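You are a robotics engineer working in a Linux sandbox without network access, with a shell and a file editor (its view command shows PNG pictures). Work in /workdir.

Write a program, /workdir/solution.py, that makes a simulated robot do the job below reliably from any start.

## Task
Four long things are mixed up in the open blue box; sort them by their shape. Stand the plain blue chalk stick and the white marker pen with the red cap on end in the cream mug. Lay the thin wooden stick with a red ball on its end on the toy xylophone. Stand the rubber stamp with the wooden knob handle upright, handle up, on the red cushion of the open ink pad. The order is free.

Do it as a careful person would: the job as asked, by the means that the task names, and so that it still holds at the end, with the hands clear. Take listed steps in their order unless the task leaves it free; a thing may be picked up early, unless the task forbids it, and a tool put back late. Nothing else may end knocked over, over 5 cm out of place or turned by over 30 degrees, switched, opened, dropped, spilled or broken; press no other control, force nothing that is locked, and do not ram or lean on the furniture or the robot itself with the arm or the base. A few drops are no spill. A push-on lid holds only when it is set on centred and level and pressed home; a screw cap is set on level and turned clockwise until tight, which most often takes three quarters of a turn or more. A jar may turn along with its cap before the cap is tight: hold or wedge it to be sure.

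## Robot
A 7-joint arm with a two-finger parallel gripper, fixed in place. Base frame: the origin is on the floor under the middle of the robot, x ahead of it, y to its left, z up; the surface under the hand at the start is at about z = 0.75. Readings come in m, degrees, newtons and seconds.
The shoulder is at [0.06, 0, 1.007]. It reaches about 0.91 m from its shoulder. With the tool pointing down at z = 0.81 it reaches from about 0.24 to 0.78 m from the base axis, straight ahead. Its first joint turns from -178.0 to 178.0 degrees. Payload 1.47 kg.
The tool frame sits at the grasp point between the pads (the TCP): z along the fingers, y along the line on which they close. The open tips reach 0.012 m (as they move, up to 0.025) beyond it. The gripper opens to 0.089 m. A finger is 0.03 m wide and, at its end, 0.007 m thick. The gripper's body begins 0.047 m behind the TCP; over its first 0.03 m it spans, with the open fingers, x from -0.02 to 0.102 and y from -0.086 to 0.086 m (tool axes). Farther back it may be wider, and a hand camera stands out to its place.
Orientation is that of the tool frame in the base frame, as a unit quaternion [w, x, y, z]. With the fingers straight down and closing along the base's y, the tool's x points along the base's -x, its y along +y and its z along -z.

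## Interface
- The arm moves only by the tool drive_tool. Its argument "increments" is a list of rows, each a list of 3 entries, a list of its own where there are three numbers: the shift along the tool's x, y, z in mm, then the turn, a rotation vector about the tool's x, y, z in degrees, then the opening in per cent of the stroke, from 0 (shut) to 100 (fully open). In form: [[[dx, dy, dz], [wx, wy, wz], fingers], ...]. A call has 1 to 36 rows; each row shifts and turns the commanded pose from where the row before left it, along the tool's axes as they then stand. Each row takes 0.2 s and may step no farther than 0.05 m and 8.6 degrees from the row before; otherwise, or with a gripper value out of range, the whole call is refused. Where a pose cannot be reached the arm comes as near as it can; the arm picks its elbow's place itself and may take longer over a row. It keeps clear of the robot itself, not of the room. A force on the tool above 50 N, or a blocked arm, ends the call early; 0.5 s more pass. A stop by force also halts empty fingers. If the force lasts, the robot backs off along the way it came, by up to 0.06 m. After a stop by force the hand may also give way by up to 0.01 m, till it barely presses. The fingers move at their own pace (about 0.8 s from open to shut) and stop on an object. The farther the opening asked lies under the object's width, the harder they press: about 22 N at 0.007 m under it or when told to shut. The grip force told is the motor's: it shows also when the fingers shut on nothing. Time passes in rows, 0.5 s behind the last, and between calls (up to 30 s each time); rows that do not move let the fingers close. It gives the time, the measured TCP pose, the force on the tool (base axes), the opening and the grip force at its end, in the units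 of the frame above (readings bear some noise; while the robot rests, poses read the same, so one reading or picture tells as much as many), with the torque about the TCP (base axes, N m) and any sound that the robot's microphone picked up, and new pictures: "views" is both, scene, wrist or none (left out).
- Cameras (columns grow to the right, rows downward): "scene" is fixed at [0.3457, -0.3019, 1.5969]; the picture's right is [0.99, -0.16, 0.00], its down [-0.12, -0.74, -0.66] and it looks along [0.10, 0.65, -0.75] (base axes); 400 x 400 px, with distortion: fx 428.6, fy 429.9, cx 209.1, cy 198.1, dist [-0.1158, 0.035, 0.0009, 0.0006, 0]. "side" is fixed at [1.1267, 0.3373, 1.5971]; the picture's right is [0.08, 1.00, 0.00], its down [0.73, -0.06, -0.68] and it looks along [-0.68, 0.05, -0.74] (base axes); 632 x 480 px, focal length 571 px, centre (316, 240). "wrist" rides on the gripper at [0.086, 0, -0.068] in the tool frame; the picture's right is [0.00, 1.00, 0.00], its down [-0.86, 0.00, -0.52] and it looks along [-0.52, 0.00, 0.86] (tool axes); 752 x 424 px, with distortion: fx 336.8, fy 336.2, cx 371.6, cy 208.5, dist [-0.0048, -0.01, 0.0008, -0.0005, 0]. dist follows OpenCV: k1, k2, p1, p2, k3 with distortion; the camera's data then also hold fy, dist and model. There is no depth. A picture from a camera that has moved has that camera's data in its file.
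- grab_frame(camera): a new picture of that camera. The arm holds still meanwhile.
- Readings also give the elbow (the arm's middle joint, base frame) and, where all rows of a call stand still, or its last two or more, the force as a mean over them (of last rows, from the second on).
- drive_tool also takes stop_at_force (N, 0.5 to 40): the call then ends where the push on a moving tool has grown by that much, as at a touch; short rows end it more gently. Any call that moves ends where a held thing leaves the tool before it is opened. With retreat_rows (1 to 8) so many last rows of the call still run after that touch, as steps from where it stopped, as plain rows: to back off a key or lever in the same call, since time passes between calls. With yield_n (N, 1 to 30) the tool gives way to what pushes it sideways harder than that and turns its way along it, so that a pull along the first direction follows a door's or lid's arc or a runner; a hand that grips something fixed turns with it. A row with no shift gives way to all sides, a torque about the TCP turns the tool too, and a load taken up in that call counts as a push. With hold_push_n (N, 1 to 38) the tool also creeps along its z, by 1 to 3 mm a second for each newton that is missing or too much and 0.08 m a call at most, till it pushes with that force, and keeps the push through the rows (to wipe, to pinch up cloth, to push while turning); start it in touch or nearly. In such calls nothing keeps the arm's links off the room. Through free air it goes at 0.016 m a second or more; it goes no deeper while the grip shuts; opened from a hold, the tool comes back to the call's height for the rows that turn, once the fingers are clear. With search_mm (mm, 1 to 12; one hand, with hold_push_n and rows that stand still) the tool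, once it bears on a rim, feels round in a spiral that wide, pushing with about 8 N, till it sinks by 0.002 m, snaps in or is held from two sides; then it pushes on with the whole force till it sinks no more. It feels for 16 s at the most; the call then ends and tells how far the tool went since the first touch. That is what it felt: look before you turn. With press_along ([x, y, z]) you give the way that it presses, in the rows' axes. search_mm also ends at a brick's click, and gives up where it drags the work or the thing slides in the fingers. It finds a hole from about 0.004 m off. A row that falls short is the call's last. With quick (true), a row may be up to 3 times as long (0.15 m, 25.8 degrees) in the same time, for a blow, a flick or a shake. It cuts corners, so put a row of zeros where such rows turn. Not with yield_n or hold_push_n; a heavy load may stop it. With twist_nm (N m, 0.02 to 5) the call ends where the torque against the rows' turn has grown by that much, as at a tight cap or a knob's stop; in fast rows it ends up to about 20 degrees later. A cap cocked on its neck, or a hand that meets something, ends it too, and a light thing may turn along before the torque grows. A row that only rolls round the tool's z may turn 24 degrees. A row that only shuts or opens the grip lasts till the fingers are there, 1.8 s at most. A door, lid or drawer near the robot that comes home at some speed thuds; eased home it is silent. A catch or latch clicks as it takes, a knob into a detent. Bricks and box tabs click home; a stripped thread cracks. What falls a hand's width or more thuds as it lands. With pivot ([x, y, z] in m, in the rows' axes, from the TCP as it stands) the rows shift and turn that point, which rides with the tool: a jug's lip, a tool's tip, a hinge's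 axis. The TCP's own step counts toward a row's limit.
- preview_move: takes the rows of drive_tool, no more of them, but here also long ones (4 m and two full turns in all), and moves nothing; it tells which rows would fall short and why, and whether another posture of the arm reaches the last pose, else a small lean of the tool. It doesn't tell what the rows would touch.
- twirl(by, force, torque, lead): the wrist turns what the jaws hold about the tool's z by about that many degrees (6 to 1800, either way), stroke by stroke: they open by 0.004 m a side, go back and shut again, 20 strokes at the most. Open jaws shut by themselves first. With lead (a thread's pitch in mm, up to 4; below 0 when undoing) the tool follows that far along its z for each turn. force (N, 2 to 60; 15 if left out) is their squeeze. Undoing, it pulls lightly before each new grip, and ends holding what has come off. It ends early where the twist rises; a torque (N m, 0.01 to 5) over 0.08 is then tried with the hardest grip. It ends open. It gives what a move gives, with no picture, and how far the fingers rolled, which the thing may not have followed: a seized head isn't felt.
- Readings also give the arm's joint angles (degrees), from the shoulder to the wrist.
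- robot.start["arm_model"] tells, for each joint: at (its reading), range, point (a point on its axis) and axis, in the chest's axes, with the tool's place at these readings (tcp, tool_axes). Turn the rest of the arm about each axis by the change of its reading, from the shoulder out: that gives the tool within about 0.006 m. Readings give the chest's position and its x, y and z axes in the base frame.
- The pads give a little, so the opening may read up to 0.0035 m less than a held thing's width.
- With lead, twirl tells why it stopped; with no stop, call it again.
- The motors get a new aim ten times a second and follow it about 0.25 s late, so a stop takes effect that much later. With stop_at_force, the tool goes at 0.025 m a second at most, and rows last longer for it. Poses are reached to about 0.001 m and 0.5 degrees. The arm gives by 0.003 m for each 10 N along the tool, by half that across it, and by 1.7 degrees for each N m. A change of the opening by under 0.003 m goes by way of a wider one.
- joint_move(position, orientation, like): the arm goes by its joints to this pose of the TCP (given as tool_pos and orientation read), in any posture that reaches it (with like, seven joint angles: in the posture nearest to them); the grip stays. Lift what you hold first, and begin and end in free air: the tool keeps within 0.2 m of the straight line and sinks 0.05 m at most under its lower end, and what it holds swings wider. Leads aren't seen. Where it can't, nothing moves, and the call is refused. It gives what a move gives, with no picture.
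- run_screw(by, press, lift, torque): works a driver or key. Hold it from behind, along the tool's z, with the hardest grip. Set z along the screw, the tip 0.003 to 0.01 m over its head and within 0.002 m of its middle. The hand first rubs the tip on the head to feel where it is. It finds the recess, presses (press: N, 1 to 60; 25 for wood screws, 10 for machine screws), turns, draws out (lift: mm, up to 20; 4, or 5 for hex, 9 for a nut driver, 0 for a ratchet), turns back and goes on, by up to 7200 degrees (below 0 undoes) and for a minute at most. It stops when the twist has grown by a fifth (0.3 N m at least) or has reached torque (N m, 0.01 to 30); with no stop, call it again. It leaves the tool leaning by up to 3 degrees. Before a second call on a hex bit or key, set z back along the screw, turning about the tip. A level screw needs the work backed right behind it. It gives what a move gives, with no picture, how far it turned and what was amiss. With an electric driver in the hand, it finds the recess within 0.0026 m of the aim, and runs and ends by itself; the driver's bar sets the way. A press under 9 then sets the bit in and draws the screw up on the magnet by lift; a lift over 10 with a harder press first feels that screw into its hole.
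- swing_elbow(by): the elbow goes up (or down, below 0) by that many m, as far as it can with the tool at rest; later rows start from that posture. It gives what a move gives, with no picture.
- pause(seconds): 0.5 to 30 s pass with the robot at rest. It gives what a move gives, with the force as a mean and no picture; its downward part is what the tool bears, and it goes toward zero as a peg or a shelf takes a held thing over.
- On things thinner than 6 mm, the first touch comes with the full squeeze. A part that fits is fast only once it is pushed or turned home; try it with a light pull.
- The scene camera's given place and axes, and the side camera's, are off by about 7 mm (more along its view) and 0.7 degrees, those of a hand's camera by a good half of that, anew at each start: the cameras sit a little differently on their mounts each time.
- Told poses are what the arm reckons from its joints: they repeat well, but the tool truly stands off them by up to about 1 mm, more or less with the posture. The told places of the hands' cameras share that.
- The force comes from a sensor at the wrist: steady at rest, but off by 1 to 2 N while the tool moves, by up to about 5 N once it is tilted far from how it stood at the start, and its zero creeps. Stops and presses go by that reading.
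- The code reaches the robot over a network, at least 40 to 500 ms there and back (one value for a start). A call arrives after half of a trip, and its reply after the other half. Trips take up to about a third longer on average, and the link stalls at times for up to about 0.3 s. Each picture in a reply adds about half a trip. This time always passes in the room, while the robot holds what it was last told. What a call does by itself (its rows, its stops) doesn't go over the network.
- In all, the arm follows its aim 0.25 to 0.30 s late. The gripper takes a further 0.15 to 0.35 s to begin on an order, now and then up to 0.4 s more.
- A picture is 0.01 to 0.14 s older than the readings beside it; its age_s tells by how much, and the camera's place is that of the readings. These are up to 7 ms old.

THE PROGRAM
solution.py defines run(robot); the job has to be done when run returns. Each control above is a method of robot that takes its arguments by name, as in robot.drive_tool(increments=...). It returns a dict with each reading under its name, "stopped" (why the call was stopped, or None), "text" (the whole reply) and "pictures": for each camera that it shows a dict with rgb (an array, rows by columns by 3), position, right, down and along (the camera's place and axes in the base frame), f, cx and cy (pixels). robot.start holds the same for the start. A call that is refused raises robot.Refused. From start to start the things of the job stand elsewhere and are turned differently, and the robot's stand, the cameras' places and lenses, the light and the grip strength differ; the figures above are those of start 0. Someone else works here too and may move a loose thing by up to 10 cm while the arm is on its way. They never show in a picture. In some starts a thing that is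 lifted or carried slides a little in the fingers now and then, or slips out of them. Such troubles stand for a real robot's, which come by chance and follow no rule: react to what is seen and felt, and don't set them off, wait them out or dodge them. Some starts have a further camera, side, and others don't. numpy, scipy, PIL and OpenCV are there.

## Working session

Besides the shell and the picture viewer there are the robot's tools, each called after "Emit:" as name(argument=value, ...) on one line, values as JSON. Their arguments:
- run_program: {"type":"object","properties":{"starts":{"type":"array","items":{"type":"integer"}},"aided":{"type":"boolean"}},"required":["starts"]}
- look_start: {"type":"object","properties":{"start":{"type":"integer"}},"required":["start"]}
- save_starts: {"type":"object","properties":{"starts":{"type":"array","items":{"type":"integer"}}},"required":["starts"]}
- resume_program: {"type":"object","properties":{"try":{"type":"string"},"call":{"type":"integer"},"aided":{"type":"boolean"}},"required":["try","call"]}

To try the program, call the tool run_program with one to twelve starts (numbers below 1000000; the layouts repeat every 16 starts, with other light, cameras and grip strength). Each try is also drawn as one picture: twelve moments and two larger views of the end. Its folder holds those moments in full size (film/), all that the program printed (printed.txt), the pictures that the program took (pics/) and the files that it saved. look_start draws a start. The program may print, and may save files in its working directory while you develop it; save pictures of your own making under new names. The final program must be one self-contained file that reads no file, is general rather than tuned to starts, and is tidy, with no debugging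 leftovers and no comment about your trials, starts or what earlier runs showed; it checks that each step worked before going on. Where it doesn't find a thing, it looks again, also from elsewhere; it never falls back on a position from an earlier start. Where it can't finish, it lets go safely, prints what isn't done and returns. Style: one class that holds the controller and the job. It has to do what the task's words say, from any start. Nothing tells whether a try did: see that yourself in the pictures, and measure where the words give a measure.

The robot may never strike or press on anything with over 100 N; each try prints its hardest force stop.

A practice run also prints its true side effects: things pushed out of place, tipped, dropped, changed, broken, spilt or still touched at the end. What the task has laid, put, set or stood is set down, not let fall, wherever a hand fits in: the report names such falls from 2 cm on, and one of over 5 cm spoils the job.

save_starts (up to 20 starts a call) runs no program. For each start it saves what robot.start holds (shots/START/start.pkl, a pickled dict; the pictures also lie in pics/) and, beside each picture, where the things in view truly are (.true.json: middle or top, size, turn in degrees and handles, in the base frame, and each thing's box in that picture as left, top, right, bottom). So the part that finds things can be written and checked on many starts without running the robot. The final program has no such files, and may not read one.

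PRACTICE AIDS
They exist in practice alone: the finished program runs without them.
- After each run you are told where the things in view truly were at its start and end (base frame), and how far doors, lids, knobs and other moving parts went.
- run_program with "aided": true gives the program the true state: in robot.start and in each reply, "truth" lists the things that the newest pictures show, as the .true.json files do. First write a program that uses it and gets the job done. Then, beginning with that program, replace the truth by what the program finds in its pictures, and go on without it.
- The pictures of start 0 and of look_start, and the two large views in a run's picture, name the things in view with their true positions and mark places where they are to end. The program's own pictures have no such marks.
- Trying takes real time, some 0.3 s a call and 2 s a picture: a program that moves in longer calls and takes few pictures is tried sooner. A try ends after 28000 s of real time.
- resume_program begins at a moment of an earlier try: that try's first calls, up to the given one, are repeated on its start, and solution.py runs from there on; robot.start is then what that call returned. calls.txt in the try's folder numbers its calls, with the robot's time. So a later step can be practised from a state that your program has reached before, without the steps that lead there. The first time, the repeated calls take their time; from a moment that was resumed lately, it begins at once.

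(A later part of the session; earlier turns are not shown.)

View /workdir/dev/v.png

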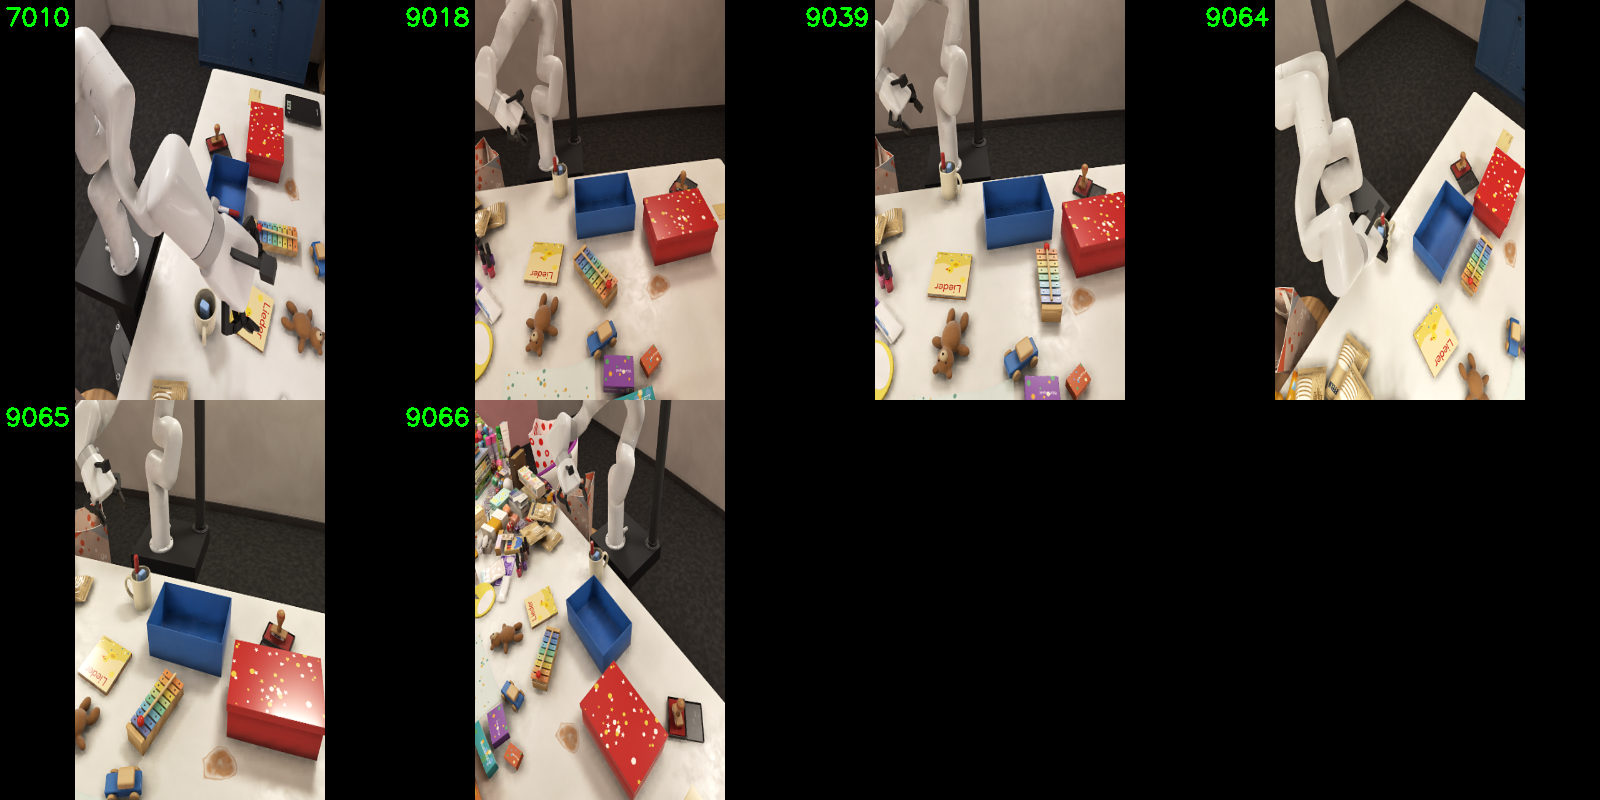

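View /workdir/dev/v1.png

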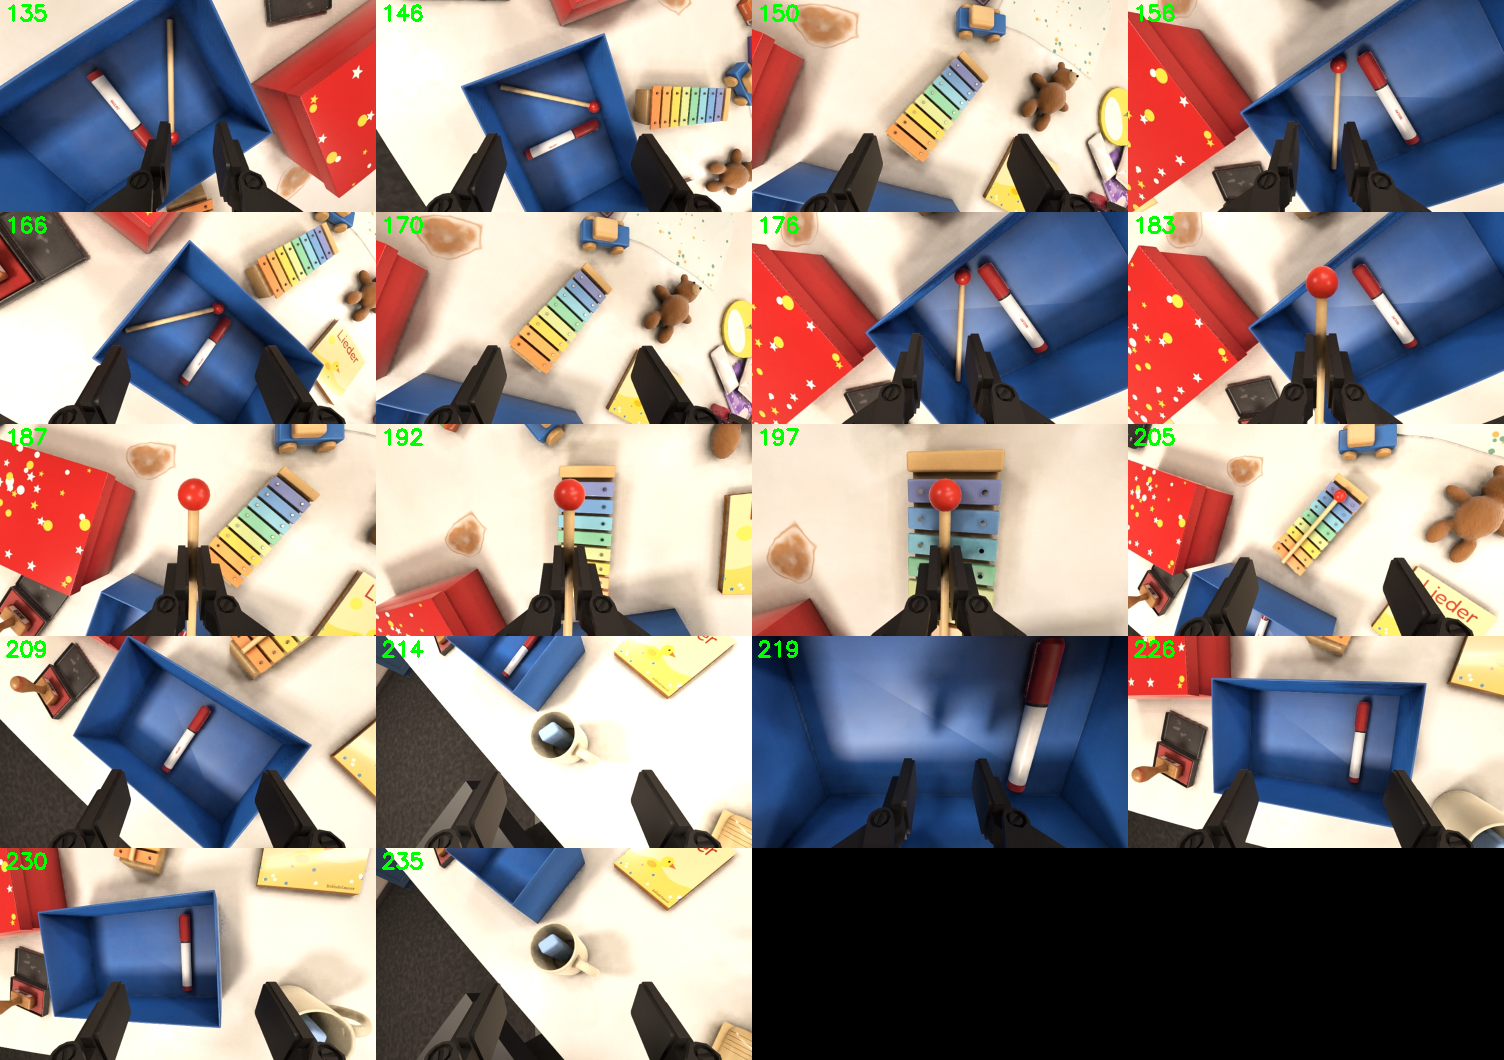

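Emit:
run_program(starts=[7010,8000,8001,8003,8004,8005,8006,8007,8011,8012,8013,8014])

```text
start 7010: the program ran to its end; ended at 703 s after 288 calls; force stops 0; side effects: none; picture: runs/042_start7010/film.png
truly, at the start (base frame, m): chalk stick middle [0.485, 0.175, 0.802], turned -90.0 degrees; mug top [0.446, -0.09, 0.757], turned -78.0 degrees; rubber stamp middle [0.42, 0.165, 0.793], turned -90.0 degrees; ink pad top [0.347, 0.535, 0.764], turned -148.0 degrees; marker pen middle [0.45, 0.25, 0.763], turned 0.0 degrees; xylophone mallet middle [0.45, 0.322, 0.765], turned -32.0 degrees; toy xylophone middle [0.681, 0.202, 0.771], turned 94.0 degrees; mug middle [0.45, -0.108, 0.797], turned -78.0 degrees; nail polish bottle cap middle [0.581, -0.267, 0.795], turned -90.0 degrees; song book middle [0.611, -0.03, 0.756], turned -102.0 degrees; nail polish bottle cap middle [0.575, -0.297, 0.795], turned -90.0 degrees; nail polish bottle cap middle [0.623, -0.255, 0.795], turned -90.0 degrees; nail polish bottle cap middle [0.551, -0.318, 0.795], turned -90.0 degrees; nail polish bottle cap middle [0.527, -0.339, 0.795], turned -90.0 degrees; nail polish bottle cap middle [0.608, -0.282, 0.795], turned -90.0 degrees; nail polish bottle middle [0.581, -0.267, 0.786], turned -90.0 degrees
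truly, at the end (base frame, m): chalk stick middle [0.448, -0.081, 0.805], turned -107.0 degrees; rubber stamp middle [0.345, 0.536, 0.803], turned -149.0 degrees; ink pad top [0.347, 0.535, 0.764], turned -148.0 degrees; marker pen middle [0.445, -0.107, 0.824], turned 148.0 degrees; xylophone mallet middle [0.688, 0.202, 0.802], turned 3.0 degrees; toy xylophone middle [0.681, 0.202, 0.771], turned 94.0 degrees; mug middle [0.449, -0.105, 0.797], turned -80.0 degrees; rice cake bag middle [0.386, -0.339, 0.764], turned -167.0 degrees; nail polish bottle cap middle [0.527, -0.339, 0.795], turned -90.0 degrees; nail polish bottle cap middle [0.551, -0.318, 0.795], turned -90.0 degrees; nail polish bottle cap middle [0.581, -0.267, 0.795], turned -90.0 degrees; nail polish bottle cap middle [0.575, -0.297, 0.795], turned -90.0 degrees; rice cake bag middle [0.452, -0.39, 0.791], turned 179.0 degrees; nail polish bottle middle [0.527, -0.339, 0.786], turned -90.0 degrees; nail polish bottle cap middle [0.608, -0.282, 0.795], turned -90.0 degrees; nail polish bottle middle [0.551, -0.318, 0.786], turned -90.0 degrees
truly, parts that move: rear wheels turns from 0 (shut) to 360 (open) degrees: -0 at the start, -0 to -0 on the way, -0 at the end; front wheels turns from 0 (shut) to 360 (open) degrees: -0 at the start, -0 to -0 on the way, -0 at the end
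setback: the way planned for the chalk no longer fits
setback: the mallet has slipped out
setback: the mallet has slipped out
setback: the marker has moved
setback: the marker has slipped out
all four things are in their places

start 8000: the program ran to its end; ended at 473 s after 208 calls; force stops 0; side effects: none; picture: runs/042_start8000/film.png
truly, at the start (base frame, m): chalk stick middle [0.485, 0.275, 0.802], turned -90.0 degrees; mug top [0.271, 0.18, 0.757], turned -74.0 degrees; rubber stamp middle [0.42, 0.265, 0.793], turned -90.0 degrees; ink pad top [0.34, 0.74, 0.764], turned -135.0 degrees; marker pen middle [0.45, 0.35, 0.763], turned 0.0 degrees; xylophone mallet middle [0.45, 0.422, 0.765], turned -32.0 degrees; toy xylophone middle [0.653, 0.26, 0.771], turned -105.0 degrees; mug middle [0.276, 0.163, 0.797], turned -74.0 degrees; gift box middle [0.45, 0.35, 0.798], turned -90.0 degrees
truly, at the end (base frame, m): chalk stick middle [0.274, 0.176, 0.805], turned -45.0 degrees; mug top [0.271, 0.18, 0.757], turned -74.0 degrees; rubber stamp middle [0.339, 0.739, 0.803], turned -136.0 degrees; ink pad top [0.34, 0.74, 0.764], turned -135.0 degrees; marker pen middle [0.255, 0.196, 0.824], turned -54.0 degrees; xylophone mallet middle [0.648, 0.262, 0.802], turned -16.0 degrees; toy xylophone middle [0.653, 0.26, 0.771], turned -105.0 degrees; mug middle [0.276, 0.163, 0.797], turned -74.0 degrees; gift box middle [0.45, 0.35, 0.798], turned -90.0 degrees; song book middle [0.611, 0.07, 0.756], turned -102.0 degrees; rice cake bag middle [0.386, -0.239, 0.764], turned -167.0 degrees; nail polish bottle cap middle [0.581, -0.167, 0.795], turned -90.0 degrees
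truly, parts that move: rear wheels turns from 0 (shut) to 360 (open) degrees: -0 at the start, -0 to -0 on the way, -0 at the end; front wheels turns from 0 (shut) to 360 (open) degrees: -0 at the start, -0 to -0 on the way, -0 at the end
all four things are in their places

start 8001: the program ran to its end; ended at 590 s after 250 calls; force stops 0; side effects: none; picture: runs/042_start8001/film.png
truly, at the start (base frame, m): chalk stick middle [0.535, 0.225, 0.802], turned -90.0 degrees; rubber stamp middle [0.47, 0.215, 0.793], turned -90.0 degrees; ink pad top [0.371, 0.696, 0.764], turned -81.0 degrees; marker pen middle [0.5, 0.3, 0.763], turned 0.0 degrees; xylophone mallet middle [0.5, 0.372, 0.765], turned -32.0 degrees; toy xylophone middle [0.74, 0.318, 0.771], turned 84.0 degrees; mug middle [0.327, 0.209, 0.797], turned -40.0 degrees; gift box middle [0.5, 0.3, 0.798], turned -90.0 degrees; ink pad middle [0.407, 0.702, 0.758], turned -81.0 degrees; gift box lid middle [0.649, 0.62, 0.839], turned -88.0 degrees
truly, at the end (base frame, m): chalk stick middle [0.31, 0.227, 0.805], turned -66.0 degrees; rubber stamp middle [0.369, 0.695, 0.803], turned 94.0 degrees; ink pad top [0.371, 0.696, 0.764], turned -81.0 degrees; marker pen middle [0.32, 0.211, 0.825], turned -162.0 degrees; xylophone mallet middle [0.746, 0.319, 0.802], turned 174.0 degrees; toy xylophone middle [0.74, 0.318, 0.771], turned 84.0 degrees; mug middle [0.326, 0.21, 0.797], turned -40.0 degrees; gift box middle [0.5, 0.3, 0.798], turned -90.0 degrees; song book middle [0.661, 0.02, 0.756], turned -102.0 degrees
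truly, parts that move: rear wheels turns from 0 (shut) to 360 (open) degrees: -0 at the start, -0 to -0 on the way, -0 at the end; front wheels turns from 0 (shut) to 360 (open) degrees: -0 at the start, -0 to -0 on the way, -0 at the end
setback: a move has ended early: stopped in row 9: the force on the tool changed by as much as was asked; the commanded pose now lies on the row's line, as far along as the tool got
setback: a move has ended early: stopped in row 9: the force on the tool changed by as much as was asked; the commanded pose now lies on the row's line, as far along as the tool got
setback: a move has ended early: stopped in row 8: the force on the tool changed by as much as was asked; the commanded pose now lies on the row's line, as far along as the tool got
all four things are in their places

start 8003: the program ran to its end; ended at 525 s after 218 calls; force stops 0; side effects: none; picture: runs/042_start8003/film.png
truly, at the start (base frame, m): chalk stick middle [0.537, -0.219, 0.802], turned -135.0 degrees; rubber stamp middle [0.484, -0.18, 0.793], turned -135.0 degrees; ink pad top [0.825, 0.325, 0.764], turned -175.0 degrees; marker pen middle [0.566, -0.141, 0.763], turned -45.0 degrees; xylophone mallet middle [0.617, -0.091, 0.765], turned -77.0 degrees; toy xylophone middle [0.683, -0.287, 0.771], turned 115.0 degrees; mug middle [0.328, -0.114, 0.797], turned -56.0 degrees; gift box middle [0.566, -0.141, 0.798], turned -135.0 degrees
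truly, at the end (base frame, m): chalk stick middle [0.319, -0.093, 0.805], turned -112.0 degrees; rubber stamp middle [0.825, 0.326, 0.803], turned 20.0 degrees; ink pad top [0.825, 0.325, 0.764], turned -175.0 degrees; marker pen middle [0.309, -0.113, 0.824], turned 106.0 degrees; xylophone mallet middle [0.688, -0.284, 0.801], turned 23.0 degrees; toy xylophone middle [0.683, -0.287, 0.771], turned 115.0 degrees; mug middle [0.328, -0.114, 0.797], turned -56.0 degrees; gift box middle [0.566, -0.141, 0.798], turned -135.0 degrees; song book middle [0.482, -0.453, 0.756], turned -147.0 degrees
truly, parts that move: rear wheels turns from 0 (shut) to 360 (open) degrees: -0 at the start, -0 to -0 on the way, -0 at the end; front wheels turns from 0 (shut) to 360 (open) degrees: -0 at the start, -0 to -0 on the way, -0 at the end; kitchen scale tare button slides from 0 (shut) to 2 (open) mm: -0 at the start, -0 to -0 on the way, -0 at the end
all four things are in their places

start 8004: the program ran to its end; ended at 476 s after 199 calls; force stops 0; side effects: none; picture: runs/042_start8004/film.png
truly, at the start (base frame, m): chalk stick middle [0.535, 0.225, 0.802], turned -90.0 degrees; mug top [0.354, -0.068, 0.757], turned 176.0 degrees; rubber stamp middle [0.47, 0.215, 0.793], turned -90.0 degrees; ink pad top [0.349, 0.677, 0.764], turned 77.0 degrees; marker pen middle [0.5, 0.3, 0.763], turned 0.0 degrees; xylophone mallet middle [0.5, 0.372, 0.765], turned -32.0 degrees; toy xylophone middle [0.671, 0.234, 0.771], turned 170.0 degrees; mug middle [0.336, -0.067, 0.797], turned 176.0 degrees; nail polish bottle cap middle [0.631, -0.217, 0.795], turned -90.0 degrees; rice cake bag middle [0.436, -0.289, 0.764], turned -167.0 degrees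; nail polish bottle cap middle [0.601, -0.268, 0.795], turned -90.0 degrees; nail polish bottle cap middle [0.577, -0.289, 0.795], turned -90.0 degrees; nail polish bottle cap middle [0.625, -0.247, 0.795], turned -90.0 degrees; song book middle [0.661, 0.02, 0.756], turned -102.0 degrees; nail polish bottle cap middle [0.673, -0.205, 0.795], turned -90.0 degrees; nail polish bottle cap middle [0.658, -0.232, 0.795], turned -90.0 degrees
truly, at the end (base frame, m): chalk stick middle [0.358, -0.073, 0.805], turned -60.0 degrees; rubber stamp middle [0.346, 0.677, 0.803], turned 77.0 degrees; ink pad top [0.349, 0.677, 0.764], turned 77.0 degrees; marker pen middle [0.342, -0.059, 0.824], turned -90.0 degrees; xylophone mallet middle [0.671, 0.24, 0.801], turned 79.0 degrees; toy xylophone middle [0.671, 0.234, 0.771], turned 170.0 degrees; mug middle [0.336, -0.067, 0.797], turned 176.0 degrees; rice cake bag middle [0.436, -0.289, 0.764], turned -167.0 degrees; rice cake bag middle [0.502, -0.34, 0.791], turned 179.0 degrees; nail polish bottle cap middle [0.577, -0.289, 0.795], turned -90.0 degrees; nail polish bottle cap middle [0.601, -0.268, 0.795], turned -90.0 degrees; rice cake bag middle [0.38, -0.439, 0.783], turned -134.0 degrees; nail polish bottle cap middle [0.631, -0.217, 0.795], turned -90.0 degrees; nail polish bottle middle [0.577, -0.289, 0.786], turned -90.0 degrees; nail polish bottle cap middle [0.625, -0.247, 0.795], turned -90.0 degrees; nail polish bottle middle [0.601, -0.268, 0.786], turned -90.0 degrees
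truly, parts that move: front wheels turns from 0 (shut) to 360 (open) degrees: -0 at the start, -0 to -0 on the way, -0 at the end; rear wheels turns from 0 (shut) to 360 (open) degrees: -0 at the start, -0 to -0 on the way, -0 at the end
all four things are in their places

start 8005: the program ran to its end; ended at 472 s after 202 calls; force stops 0; side effects: none; picture: runs/042_start8005/film.png
truly, at the start (base frame, m): chalk stick middle [0.485, 0.175, 0.802], turned -90.0 degrees; mug top [0.389, -0.079, 0.757], turned -104.0 degrees; rubber stamp middle [0.42, 0.165, 0.793], turned -90.0 degrees; ink pad top [0.365, 0.662, 0.764], turned -166.0 degrees; marker pen middle [0.45, 0.25, 0.763], turned 0.0 degrees; xylophone mallet middle [0.45, 0.322, 0.765], turned -32.0 degrees; toy xylophone middle [0.708, 0.191, 0.771], turned 87.0 degrees; gift box middle [0.45, 0.25, 0.798], turned -90.0 degrees
truly, at the end (base frame, m): chalk stick middle [0.394, -0.075, 0.805], turned -125.0 degrees; mug top [0.389, -0.079, 0.757], turned -104.0 degrees; rubber stamp middle [0.364, 0.662, 0.803], turned 12.0 degrees; ink pad top [0.365, 0.662, 0.764], turned -166.0 degrees; marker pen middle [0.381, -0.096, 0.824], turned -121.0 degrees; xylophone mallet middle [0.714, 0.192, 0.801], turned -5.0 degrees; toy xylophone middle [0.708, 0.191, 0.771], turned 87.0 degrees; mug middle [0.385, -0.096, 0.797], turned -104.0 degrees; rice cake bag middle [0.386, -0.339, 0.764], turned -167.0 degrees; nail polish bottle cap middle [0.527, -0.339, 0.795], turned -90.0 degrees; nail polish bottle cap middle [0.551, -0.318, 0.795], turned -90.0 degrees; nail polish bottle cap middle [0.581, -0.267, 0.795], turned -90.0 degrees; rice cake bag middle [0.452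, -0.39, 0.791], turned 179.0 degrees; nail polish bottle cap middle [0.575, -0.297, 0.795], turned -90.0 degrees; nail polish bottle middle [0.527, -0.339, 0.786], turned -90.0 degrees; nail polish bottle middle [0.551, -0.318, 0.786], turned -90.0 degrees
truly, parts that move: rear wheels turns from 0 (shut) to 360 (open) degrees: -0 at the start, -0 to -0 on the way, -0 at the end; front wheels turns from 0 (shut) to 360 (open) degrees: -0 at the start, -0 to -0 on the way, -0 at the end
all four things are in their places

start 8006: the program ran to its end; ended at 567 s after 221 calls; force stops 0; side effects: none; picture: runs/042_start8006/film.png
truly, at the start (base frame, m): chalk stick middle [0.485, -0.475, 0.802], turned -90.0 degrees; mug top [0.345, -0.607, 0.757], turned -75.0 degrees; rubber stamp middle [0.42, -0.485, 0.793], turned -90.0 degrees; ink pad top [0.375, 0.127, 0.764], turned -144.0 degrees; marker pen middle [0.45, -0.4, 0.763], turned 0.0 degrees; xylophone mallet middle [0.45, -0.328, 0.765], turned -32.0 degrees; toy xylophone middle [0.701, -0.372, 0.771], turned 175.0 degrees; gift box lid middle [0.599, -0.08, 0.839], turned -88.0 degrees; gift box middle [0.599, -0.08, 0.798], turned -88.0 degrees; ink pad middle [0.396, 0.098, 0.758], turned -144.0 degrees; packing card middle [0.52, 0.24, 0.75], turned -90.0 degrees; kitchen scale tare button middle [0.734, 0.165, 0.769], slid to -0.0 (shut 0.0, open 0.002)
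truly, at the end (base frame, m): chalk stick middle [0.339, -0.604, 0.805], turned 155.0 degrees; mug top [0.344, -0.606, 0.757], turned -74.0 degrees; rubber stamp middle [0.376, 0.127, 0.803], turned -142.0 degrees; ink pad top [0.375, 0.127, 0.764], turned -144.0 degrees; marker pen middle [0.36, -0.617, 0.824], turned -4.0 degrees; xylophone mallet middle [0.704, -0.366, 0.802], turned -96.0 degrees; toy xylophone middle [0.701, -0.372, 0.771], turned 175.0 degrees; mug middle [0.349, -0.624, 0.797], turned -74.0 degrees; gift box middle [0.45, -0.4, 0.798], turned -90.0 degrees; song book middle [0.611, -0.68, 0.756], turned -102.0 degrees
truly, parts that move: kitchen scale tare button slides from 0 (shut) to 2 (open) mm: -0 at the start, -0 to -0 on the way, -0 at the end; rear wheels turns from 0 (shut) to 360 (open) degrees: -0 at the start, -0 to -0 on the way, -0 at the end; front wheels turns from 0 (shut) to 360 (open) degrees: -0 at the start, -0 to -0 on the way, -0 at the end
setback: the marker has moved
all four things are in their places

start 8007: the program ran to its end; ended at 525 s after 211 calls; force stops 0; side effects: none; picture: runs/042_start8007/film.png
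truly, at the start (base frame, m): chalk stick middle [0.535, 0.225, 0.802], turned -90.0 degrees; rubber stamp middle [0.47, 0.215, 0.793], turned -90.0 degrees; ink pad top [0.332, 0.387, 0.764], turned 10.0 degrees; marker pen middle [0.5, 0.3, 0.763], turned 0.0 degrees; xylophone mallet middle [0.5, 0.372, 0.765], turned -32.0 degrees; toy xylophone middle [0.734, 0.332, 0.771], turned 174.0 degrees; mug middle [0.31, -0.058, 0.797], turned -37.0 degrees; gift box middle [0.5, 0.3, 0.798], turned -90.0 degrees; ink pad middle [0.326, 0.423, 0.758], turned 10.0 degrees
truly, at the end (base frame, m): chalk stick middle [0.3, -0.039, 0.805], turned -102.0 degrees; rubber stamp middle [0.331, 0.388, 0.803], turned -172.0 degrees; ink pad top [0.332, 0.387, 0.764], turned 10.0 degrees; marker pen middle [0.296, -0.064, 0.824], turned -103.0 degrees; xylophone mallet middle [0.729, 0.338, 0.801], turned 83.0 degrees; toy xylophone middle [0.734, 0.332, 0.771], turned 174.0 degrees; mug middle [0.312, -0.055, 0.797], turned -37.0 degrees; rice cake bag middle [0.436, -0.289, 0.764], turned -167.0 degrees; rice cake bag middle [0.502, -0.34, 0.791], turned 179.0 degrees; rice cake bag middle [0.38, -0.439, 0.783], turned -134.0 degrees; bath crayon pack middle [0.332, -0.453, 0.759], turned -155.0 degrees; nail polish bottle cap middle [0.577, -0.289, 0.795], turned -90.0 degrees; nail polish bottle cap middle [0.601, -0.268, 0.795], turned -90.0 degrees; nail polish bottle middle [0.577, -0.289, 0.786], turned -90.0 degrees; nail polish bottle cap middle [0.625, -0.247, 0.795], turned -90.0 degrees; nail polish bottle cap middle [0.631, -0.217, 0.795], turned -90.0 degrees
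truly, parts that move: rear wheels turns from 0 (shut) to 360 (open) degrees: -0 at the start, -0 to -0 on the way, -0 at the end; front wheels turns from 0 (shut) to 360 (open) degrees: -0 at the start, -0 to -0 on the way, -0 at the end
all four things are in their places

start 8011: the program ran to its end; ended at 527 s after 222 calls; force stops 0; side effects: none; picture: runs/042_start8011/film.png
truly, at the start (base frame, m): chalk stick middle [0.535, 0.225, 0.802], turned -90.0 degrees; mug top [0.317, -0.084, 0.757], turned -28.0 degrees; rubber stamp middle [0.47, 0.215, 0.793], turned -90.0 degrees; ink pad top [0.278, 0.734, 0.764], turned -91.0 degrees; marker pen middle [0.5, 0.3, 0.763], turned 0.0 degrees; xylophone mallet middle [0.5, 0.372, 0.765], turned -32.0 degrees; toy xylophone middle [0.735, 0.276, 0.771], turned -161.0 degrees; mug middle [0.333, -0.092, 0.797], turned -28.0 degrees; rice cake bag middle [0.436, -0.289, 0.764], turned -167.0 degrees; nail polish bottle cap middle [0.631, -0.217, 0.795], turned -90.0 degrees; nail polish bottle cap middle [0.577, -0.289, 0.795], turned -90.0 degrees; nail polish bottle cap middle [0.601, -0.268, 0.795], turned -90.0 degrees; nail polish bottle cap middle [0.625, -0.247, 0.795], turned -90.0 degrees; rice cake bag middle [0.502, -0.34, 0.791], turned 179.0 degrees; nail polish bottle cap middle [0.658, -0.232, 0.795], turned -90.0 degrees; nail polish bottle cap middle [0.673, -0.205, 0.795], turned -90.0 degrees
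truly, at the end (base frame, m): chalk stick middle [0.315, -0.09, 0.805], turned -101.0 degrees; rubber stamp middle [0.278, 0.733, 0.803], turned 88.0 degrees; ink pad top [0.278, 0.734, 0.764], turned -91.0 degrees; marker pen middle [0.313, -0.065, 0.824], turned -100.0 degrees; xylophone mallet middle [0.726, 0.28, 0.801], turned 108.0 degrees; toy xylophone middle [0.735, 0.276, 0.771], turned -161.0 degrees; mug middle [0.333, -0.092, 0.797], turned -28.0 degrees; rice cake bag middle [0.436, -0.289, 0.764], turned -167.0 degrees; rice cake bag middle [0.502, -0.34, 0.791], turned 179.0 degrees; rice cake bag middle [0.38, -0.439, 0.783], turned -134.0 degrees; bath crayon pack middle [0.332, -0.453, 0.759], turned -155.0 degrees; nail polish bottle cap middle [0.577, -0.289, 0.795], turned -90.0 degrees; nail polish bottle cap middle [0.601, -0.268, 0.795], turned -90.0 degrees; nail polish bottle middle [0.577, -0.289, 0.786], turned -90.0 degrees; nail polish bottle cap middle [0.625, -0.247, 0.795], turned -90.0 degrees; nail polish bottle cap middle [0.631, -0.217, 0.795], turned -90.0 degrees
truly, parts that move: rear wheels turns from 0 (shut) to 360 (open) degrees: -0 at the start, -0 to -0 on the way, -0 at the end; front wheels turns from 0 (shut) to 360 (open) degrees: -0 at the start, -0 to -0 on the way, -0 at the end
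setback: the marker has moved
all four things are in their places

start 8012: the program ran to its end; ended at 468 s after 201 calls; force stops 0; side effects: none; picture: runs/042_start8012/film.png
truly, at the start (base frame, m): chalk stick middle [0.485, 0.225, 0.802], turned -90.0 degrees; mug top [0.329, 0.083, 0.757], turned -158.0 degrees; rubber stamp middle [0.42, 0.215, 0.793], turned -90.0 degrees; ink pad top [0.272, 0.532, 0.764], turned -105.0 degrees; marker pen middle [0.45, 0.3, 0.763], turned 0.0 degrees; xylophone mallet middle [0.45, 0.372, 0.765], turned -32.0 degrees; toy xylophone middle [0.719, 0.264, 0.771], turned -92.0 degrees; gift box middle [0.45, 0.3, 0.798], turned -90.0 degrees; mug middle [0.312, 0.076, 0.797], turned -158.0 degrees; ink pad middle [0.307, 0.522, 0.758], turned -105.0 degrees; gift box lid middle [0.599, 0.62, 0.839], turned -88.0 degrees; gift box middle [0.599, 0.62, 0.798], turned -88.0 degrees; song book middle [0.611, 0.02, 0.756], turned -102.0 degrees
truly, at the end (base frame, m): chalk stick middle [0.332, 0.078, 0.805], turned -68.0 degrees; mug top [0.329, 0.083, 0.757], turned -158.0 degrees; rubber stamp middle [0.272, 0.534, 0.803], turned -106.0 degrees; ink pad top [0.272, 0.532, 0.764], turned -105.0 degrees; marker pen middle [0.32, 0.099, 0.824], turned -101.0 degrees; xylophone mallet middle [0.713, 0.265, 0.802], turned -3.0 degrees; toy xylophone middle [0.719, 0.264, 0.771], turned -92.0 degrees; mug middle [0.312, 0.076, 0.797], turned -158.0 degrees; song book middle [0.611, 0.02, 0.756], turned -102.0 degrees; gift box middle [0.45, 0.3, 0.798], turned -90.0 degrees; nail polish bottle cap middle [0.581, -0.217, 0.795], turned -90.0 degrees; rice cake bag middle [0.386, -0.289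, 0.764], turned -167.0 degrees; nail polish bottle cap middle [0.575, -0.247, 0.795], turned -90.0 degrees; nail polish bottle cap middle [0.551, -0.268, 0.795], turned -90.0 degrees; nail polish bottle middle [0.581, -0.217, 0.786], turned -90.0 degrees; nail polish bottle cap middle [0.623, -0.205, 0.795], turned -90.0 degrees
truly, parts that move: rear wheels turns from 0 (shut) to 360 (open) degrees: -0 at the start, -0 to -0 on the way, -0 at the end; front wheels turns from 0 (shut) to 360 (open) degrees: -0 at the start, -0 to -0 on the way, -0 at the end
all four things are in their places

start 8013: the program ran to its end; ended at 523 s after 204 calls; force stops 0; side effects: none; picture: runs/042_start8013/film.png
truly, at the start (base frame, m): chalk stick middle [0.485, 0.175, 0.802], turned -90.0 degrees; rubber stamp middle [0.42, 0.165, 0.793], turned -90.0 degrees; ink pad top [0.291, 0.584, 0.764], turned -45.0 degrees; marker pen middle [0.45, 0.25, 0.763], turned 0.0 degrees; xylophone mallet middle [0.45, 0.322, 0.765], turned -32.0 degrees; toy xylophone middle [0.702, 0.295, 0.771], turned 146.0 degrees; gift box middle [0.45, 0.25, 0.798], turned -90.0 degrees; mug middle [0.35, -0.023, 0.797], turned -16.0 degrees
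truly, at the end (base frame, m): chalk stick middle [0.333, -0.009, 0.805], turned -101.0 degrees; rubber stamp middle [0.291, 0.584, 0.803], turned -45.0 degrees; ink pad top [0.291, 0.584, 0.764], turned -45.0 degrees; marker pen middle [0.326, -0.035, 0.824], turned 123.0 degrees; xylophone mallet middle [0.704, 0.301, 0.801], turned 54.0 degrees; toy xylophone middle [0.702, 0.295, 0.771], turned 146.0 degrees; mug middle [0.35, -0.021, 0.797], turned -17.0 degrees; rice cake bag middle [0.386, -0.339, 0.764], turned -167.0 degrees; nail polish bottle cap middle [0.527, -0.339, 0.795], turned -90.0 degrees; rice cake bag middle [0.452, -0.39, 0.791], turned 179.0 degrees; nail polish bottle cap middle [0.551, -0.318, 0.795], turned -90.0 degrees; nail polish bottle cap middle [0.581, -0.267, 0.795], turned -90.0 degrees; nail polish bottle cap middle [0.575, -0.297, 0.795], turned -90.0 degrees; nail polish bottle middle [0.527, -0.339, 0.786], turned -90.0 degrees; nail polish bottle middle [0.551, -0.318, 0.786], turned -90.0 degrees; nail polish bottle middle [0.581, -0.267, 0.786], turned -90.0 degrees
truly, parts that move: rear wheels turns from 0 (shut) to 360 (open) degrees: -0 at the start, -0 to -0 on the way, -0 at the end; front wheels turns from 0 (shut) to 360 (open) degrees: -0 at the start, -0 to -0 on the way, -0 at the end
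all four things are in their places

start 8014: the program ran to its end; ended at 553 s after 236 calls; force stops 0; side effects: none; picture: runs/042_start8014/film.png
truly, at the start (base frame, m): chalk stick middle [0.485, 0.275, 0.802], turned -90.0 degrees; mug top [0.387, 0.102, 0.757], turned -78.0 degrees; rubber stamp middle [0.42, 0.265, 0.793], turned -90.0 degrees; ink pad top [0.326, 0.802, 0.764], turned 70.0 degrees; marker pen middle [0.45, 0.35, 0.763], turned 0.0 degrees; xylophone mallet middle [0.45, 0.422, 0.765], turned -32.0 degrees; toy xylophone middle [0.7, 0.31, 0.771], turned 152.0 degrees; gift box middle [0.45, 0.35, 0.798], turned -90.0 degrees; mug middle [0.391, 0.084, 0.797], turned -78.0 degrees
truly, at the end (base frame, m): chalk stick middle [0.386, 0.109, 0.805], turned -87.0 degrees; rubber stamp middle [0.326, 0.803, 0.803], turned 69.0 degrees; ink pad top [0.326, 0.803, 0.764], turned 70.0 degrees; marker pen middle [0.394, 0.083, 0.824], turned 152.0 degrees; xylophone mallet middle [0.703, 0.315, 0.802], turned -118.0 degrees; toy xylophone middle [0.7, 0.31, 0.771], turned 152.0 degrees; mug middle [0.391, 0.086, 0.797], turned -77.0 degrees; nail polish bottle cap middle [0.581, -0.167, 0.795], turned -90.0 degrees; nail polish bottle cap middle [0.575, -0.197, 0.795], turned -90.0 degrees; nail polish bottle cap middle [0.551, -0.218, 0.795], turned -90.0 degrees; nail polish bottle cap middle [0.527, -0.239, 0.795], turned -90.0 degrees; rice cake bag middle [0.386, -0.239, 0.764], turned -167.0 degrees; nail polish bottle cap middle [0.623, -0.155, 0.795], turned -90.0 degrees; nail polish bottle middle [0.581, -0.167, 0.786], turned -90.0 degrees; song book middle [0.611, 0.07, 0.756], turned -102.0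 degrees; nail polish bottle cap middle [0.608, -0.182, 0.795], turned -90.0 degrees
truly, parts that move: rear wheels turns from 0 (shut) to 360 (open) degrees: -0 at the start, -0 to -0 on the way, -0 at the end; front wheels turns from 0 (shut) to 360 (open) degrees: -0 at the start, -0 to -0 on the way, -0 at the end; kitchen scale tare button slides from 0 (shut) to 2 (open) mm: -0 at the start, -0 to -0 on the way, -0 at the end
all four things are in their places
```

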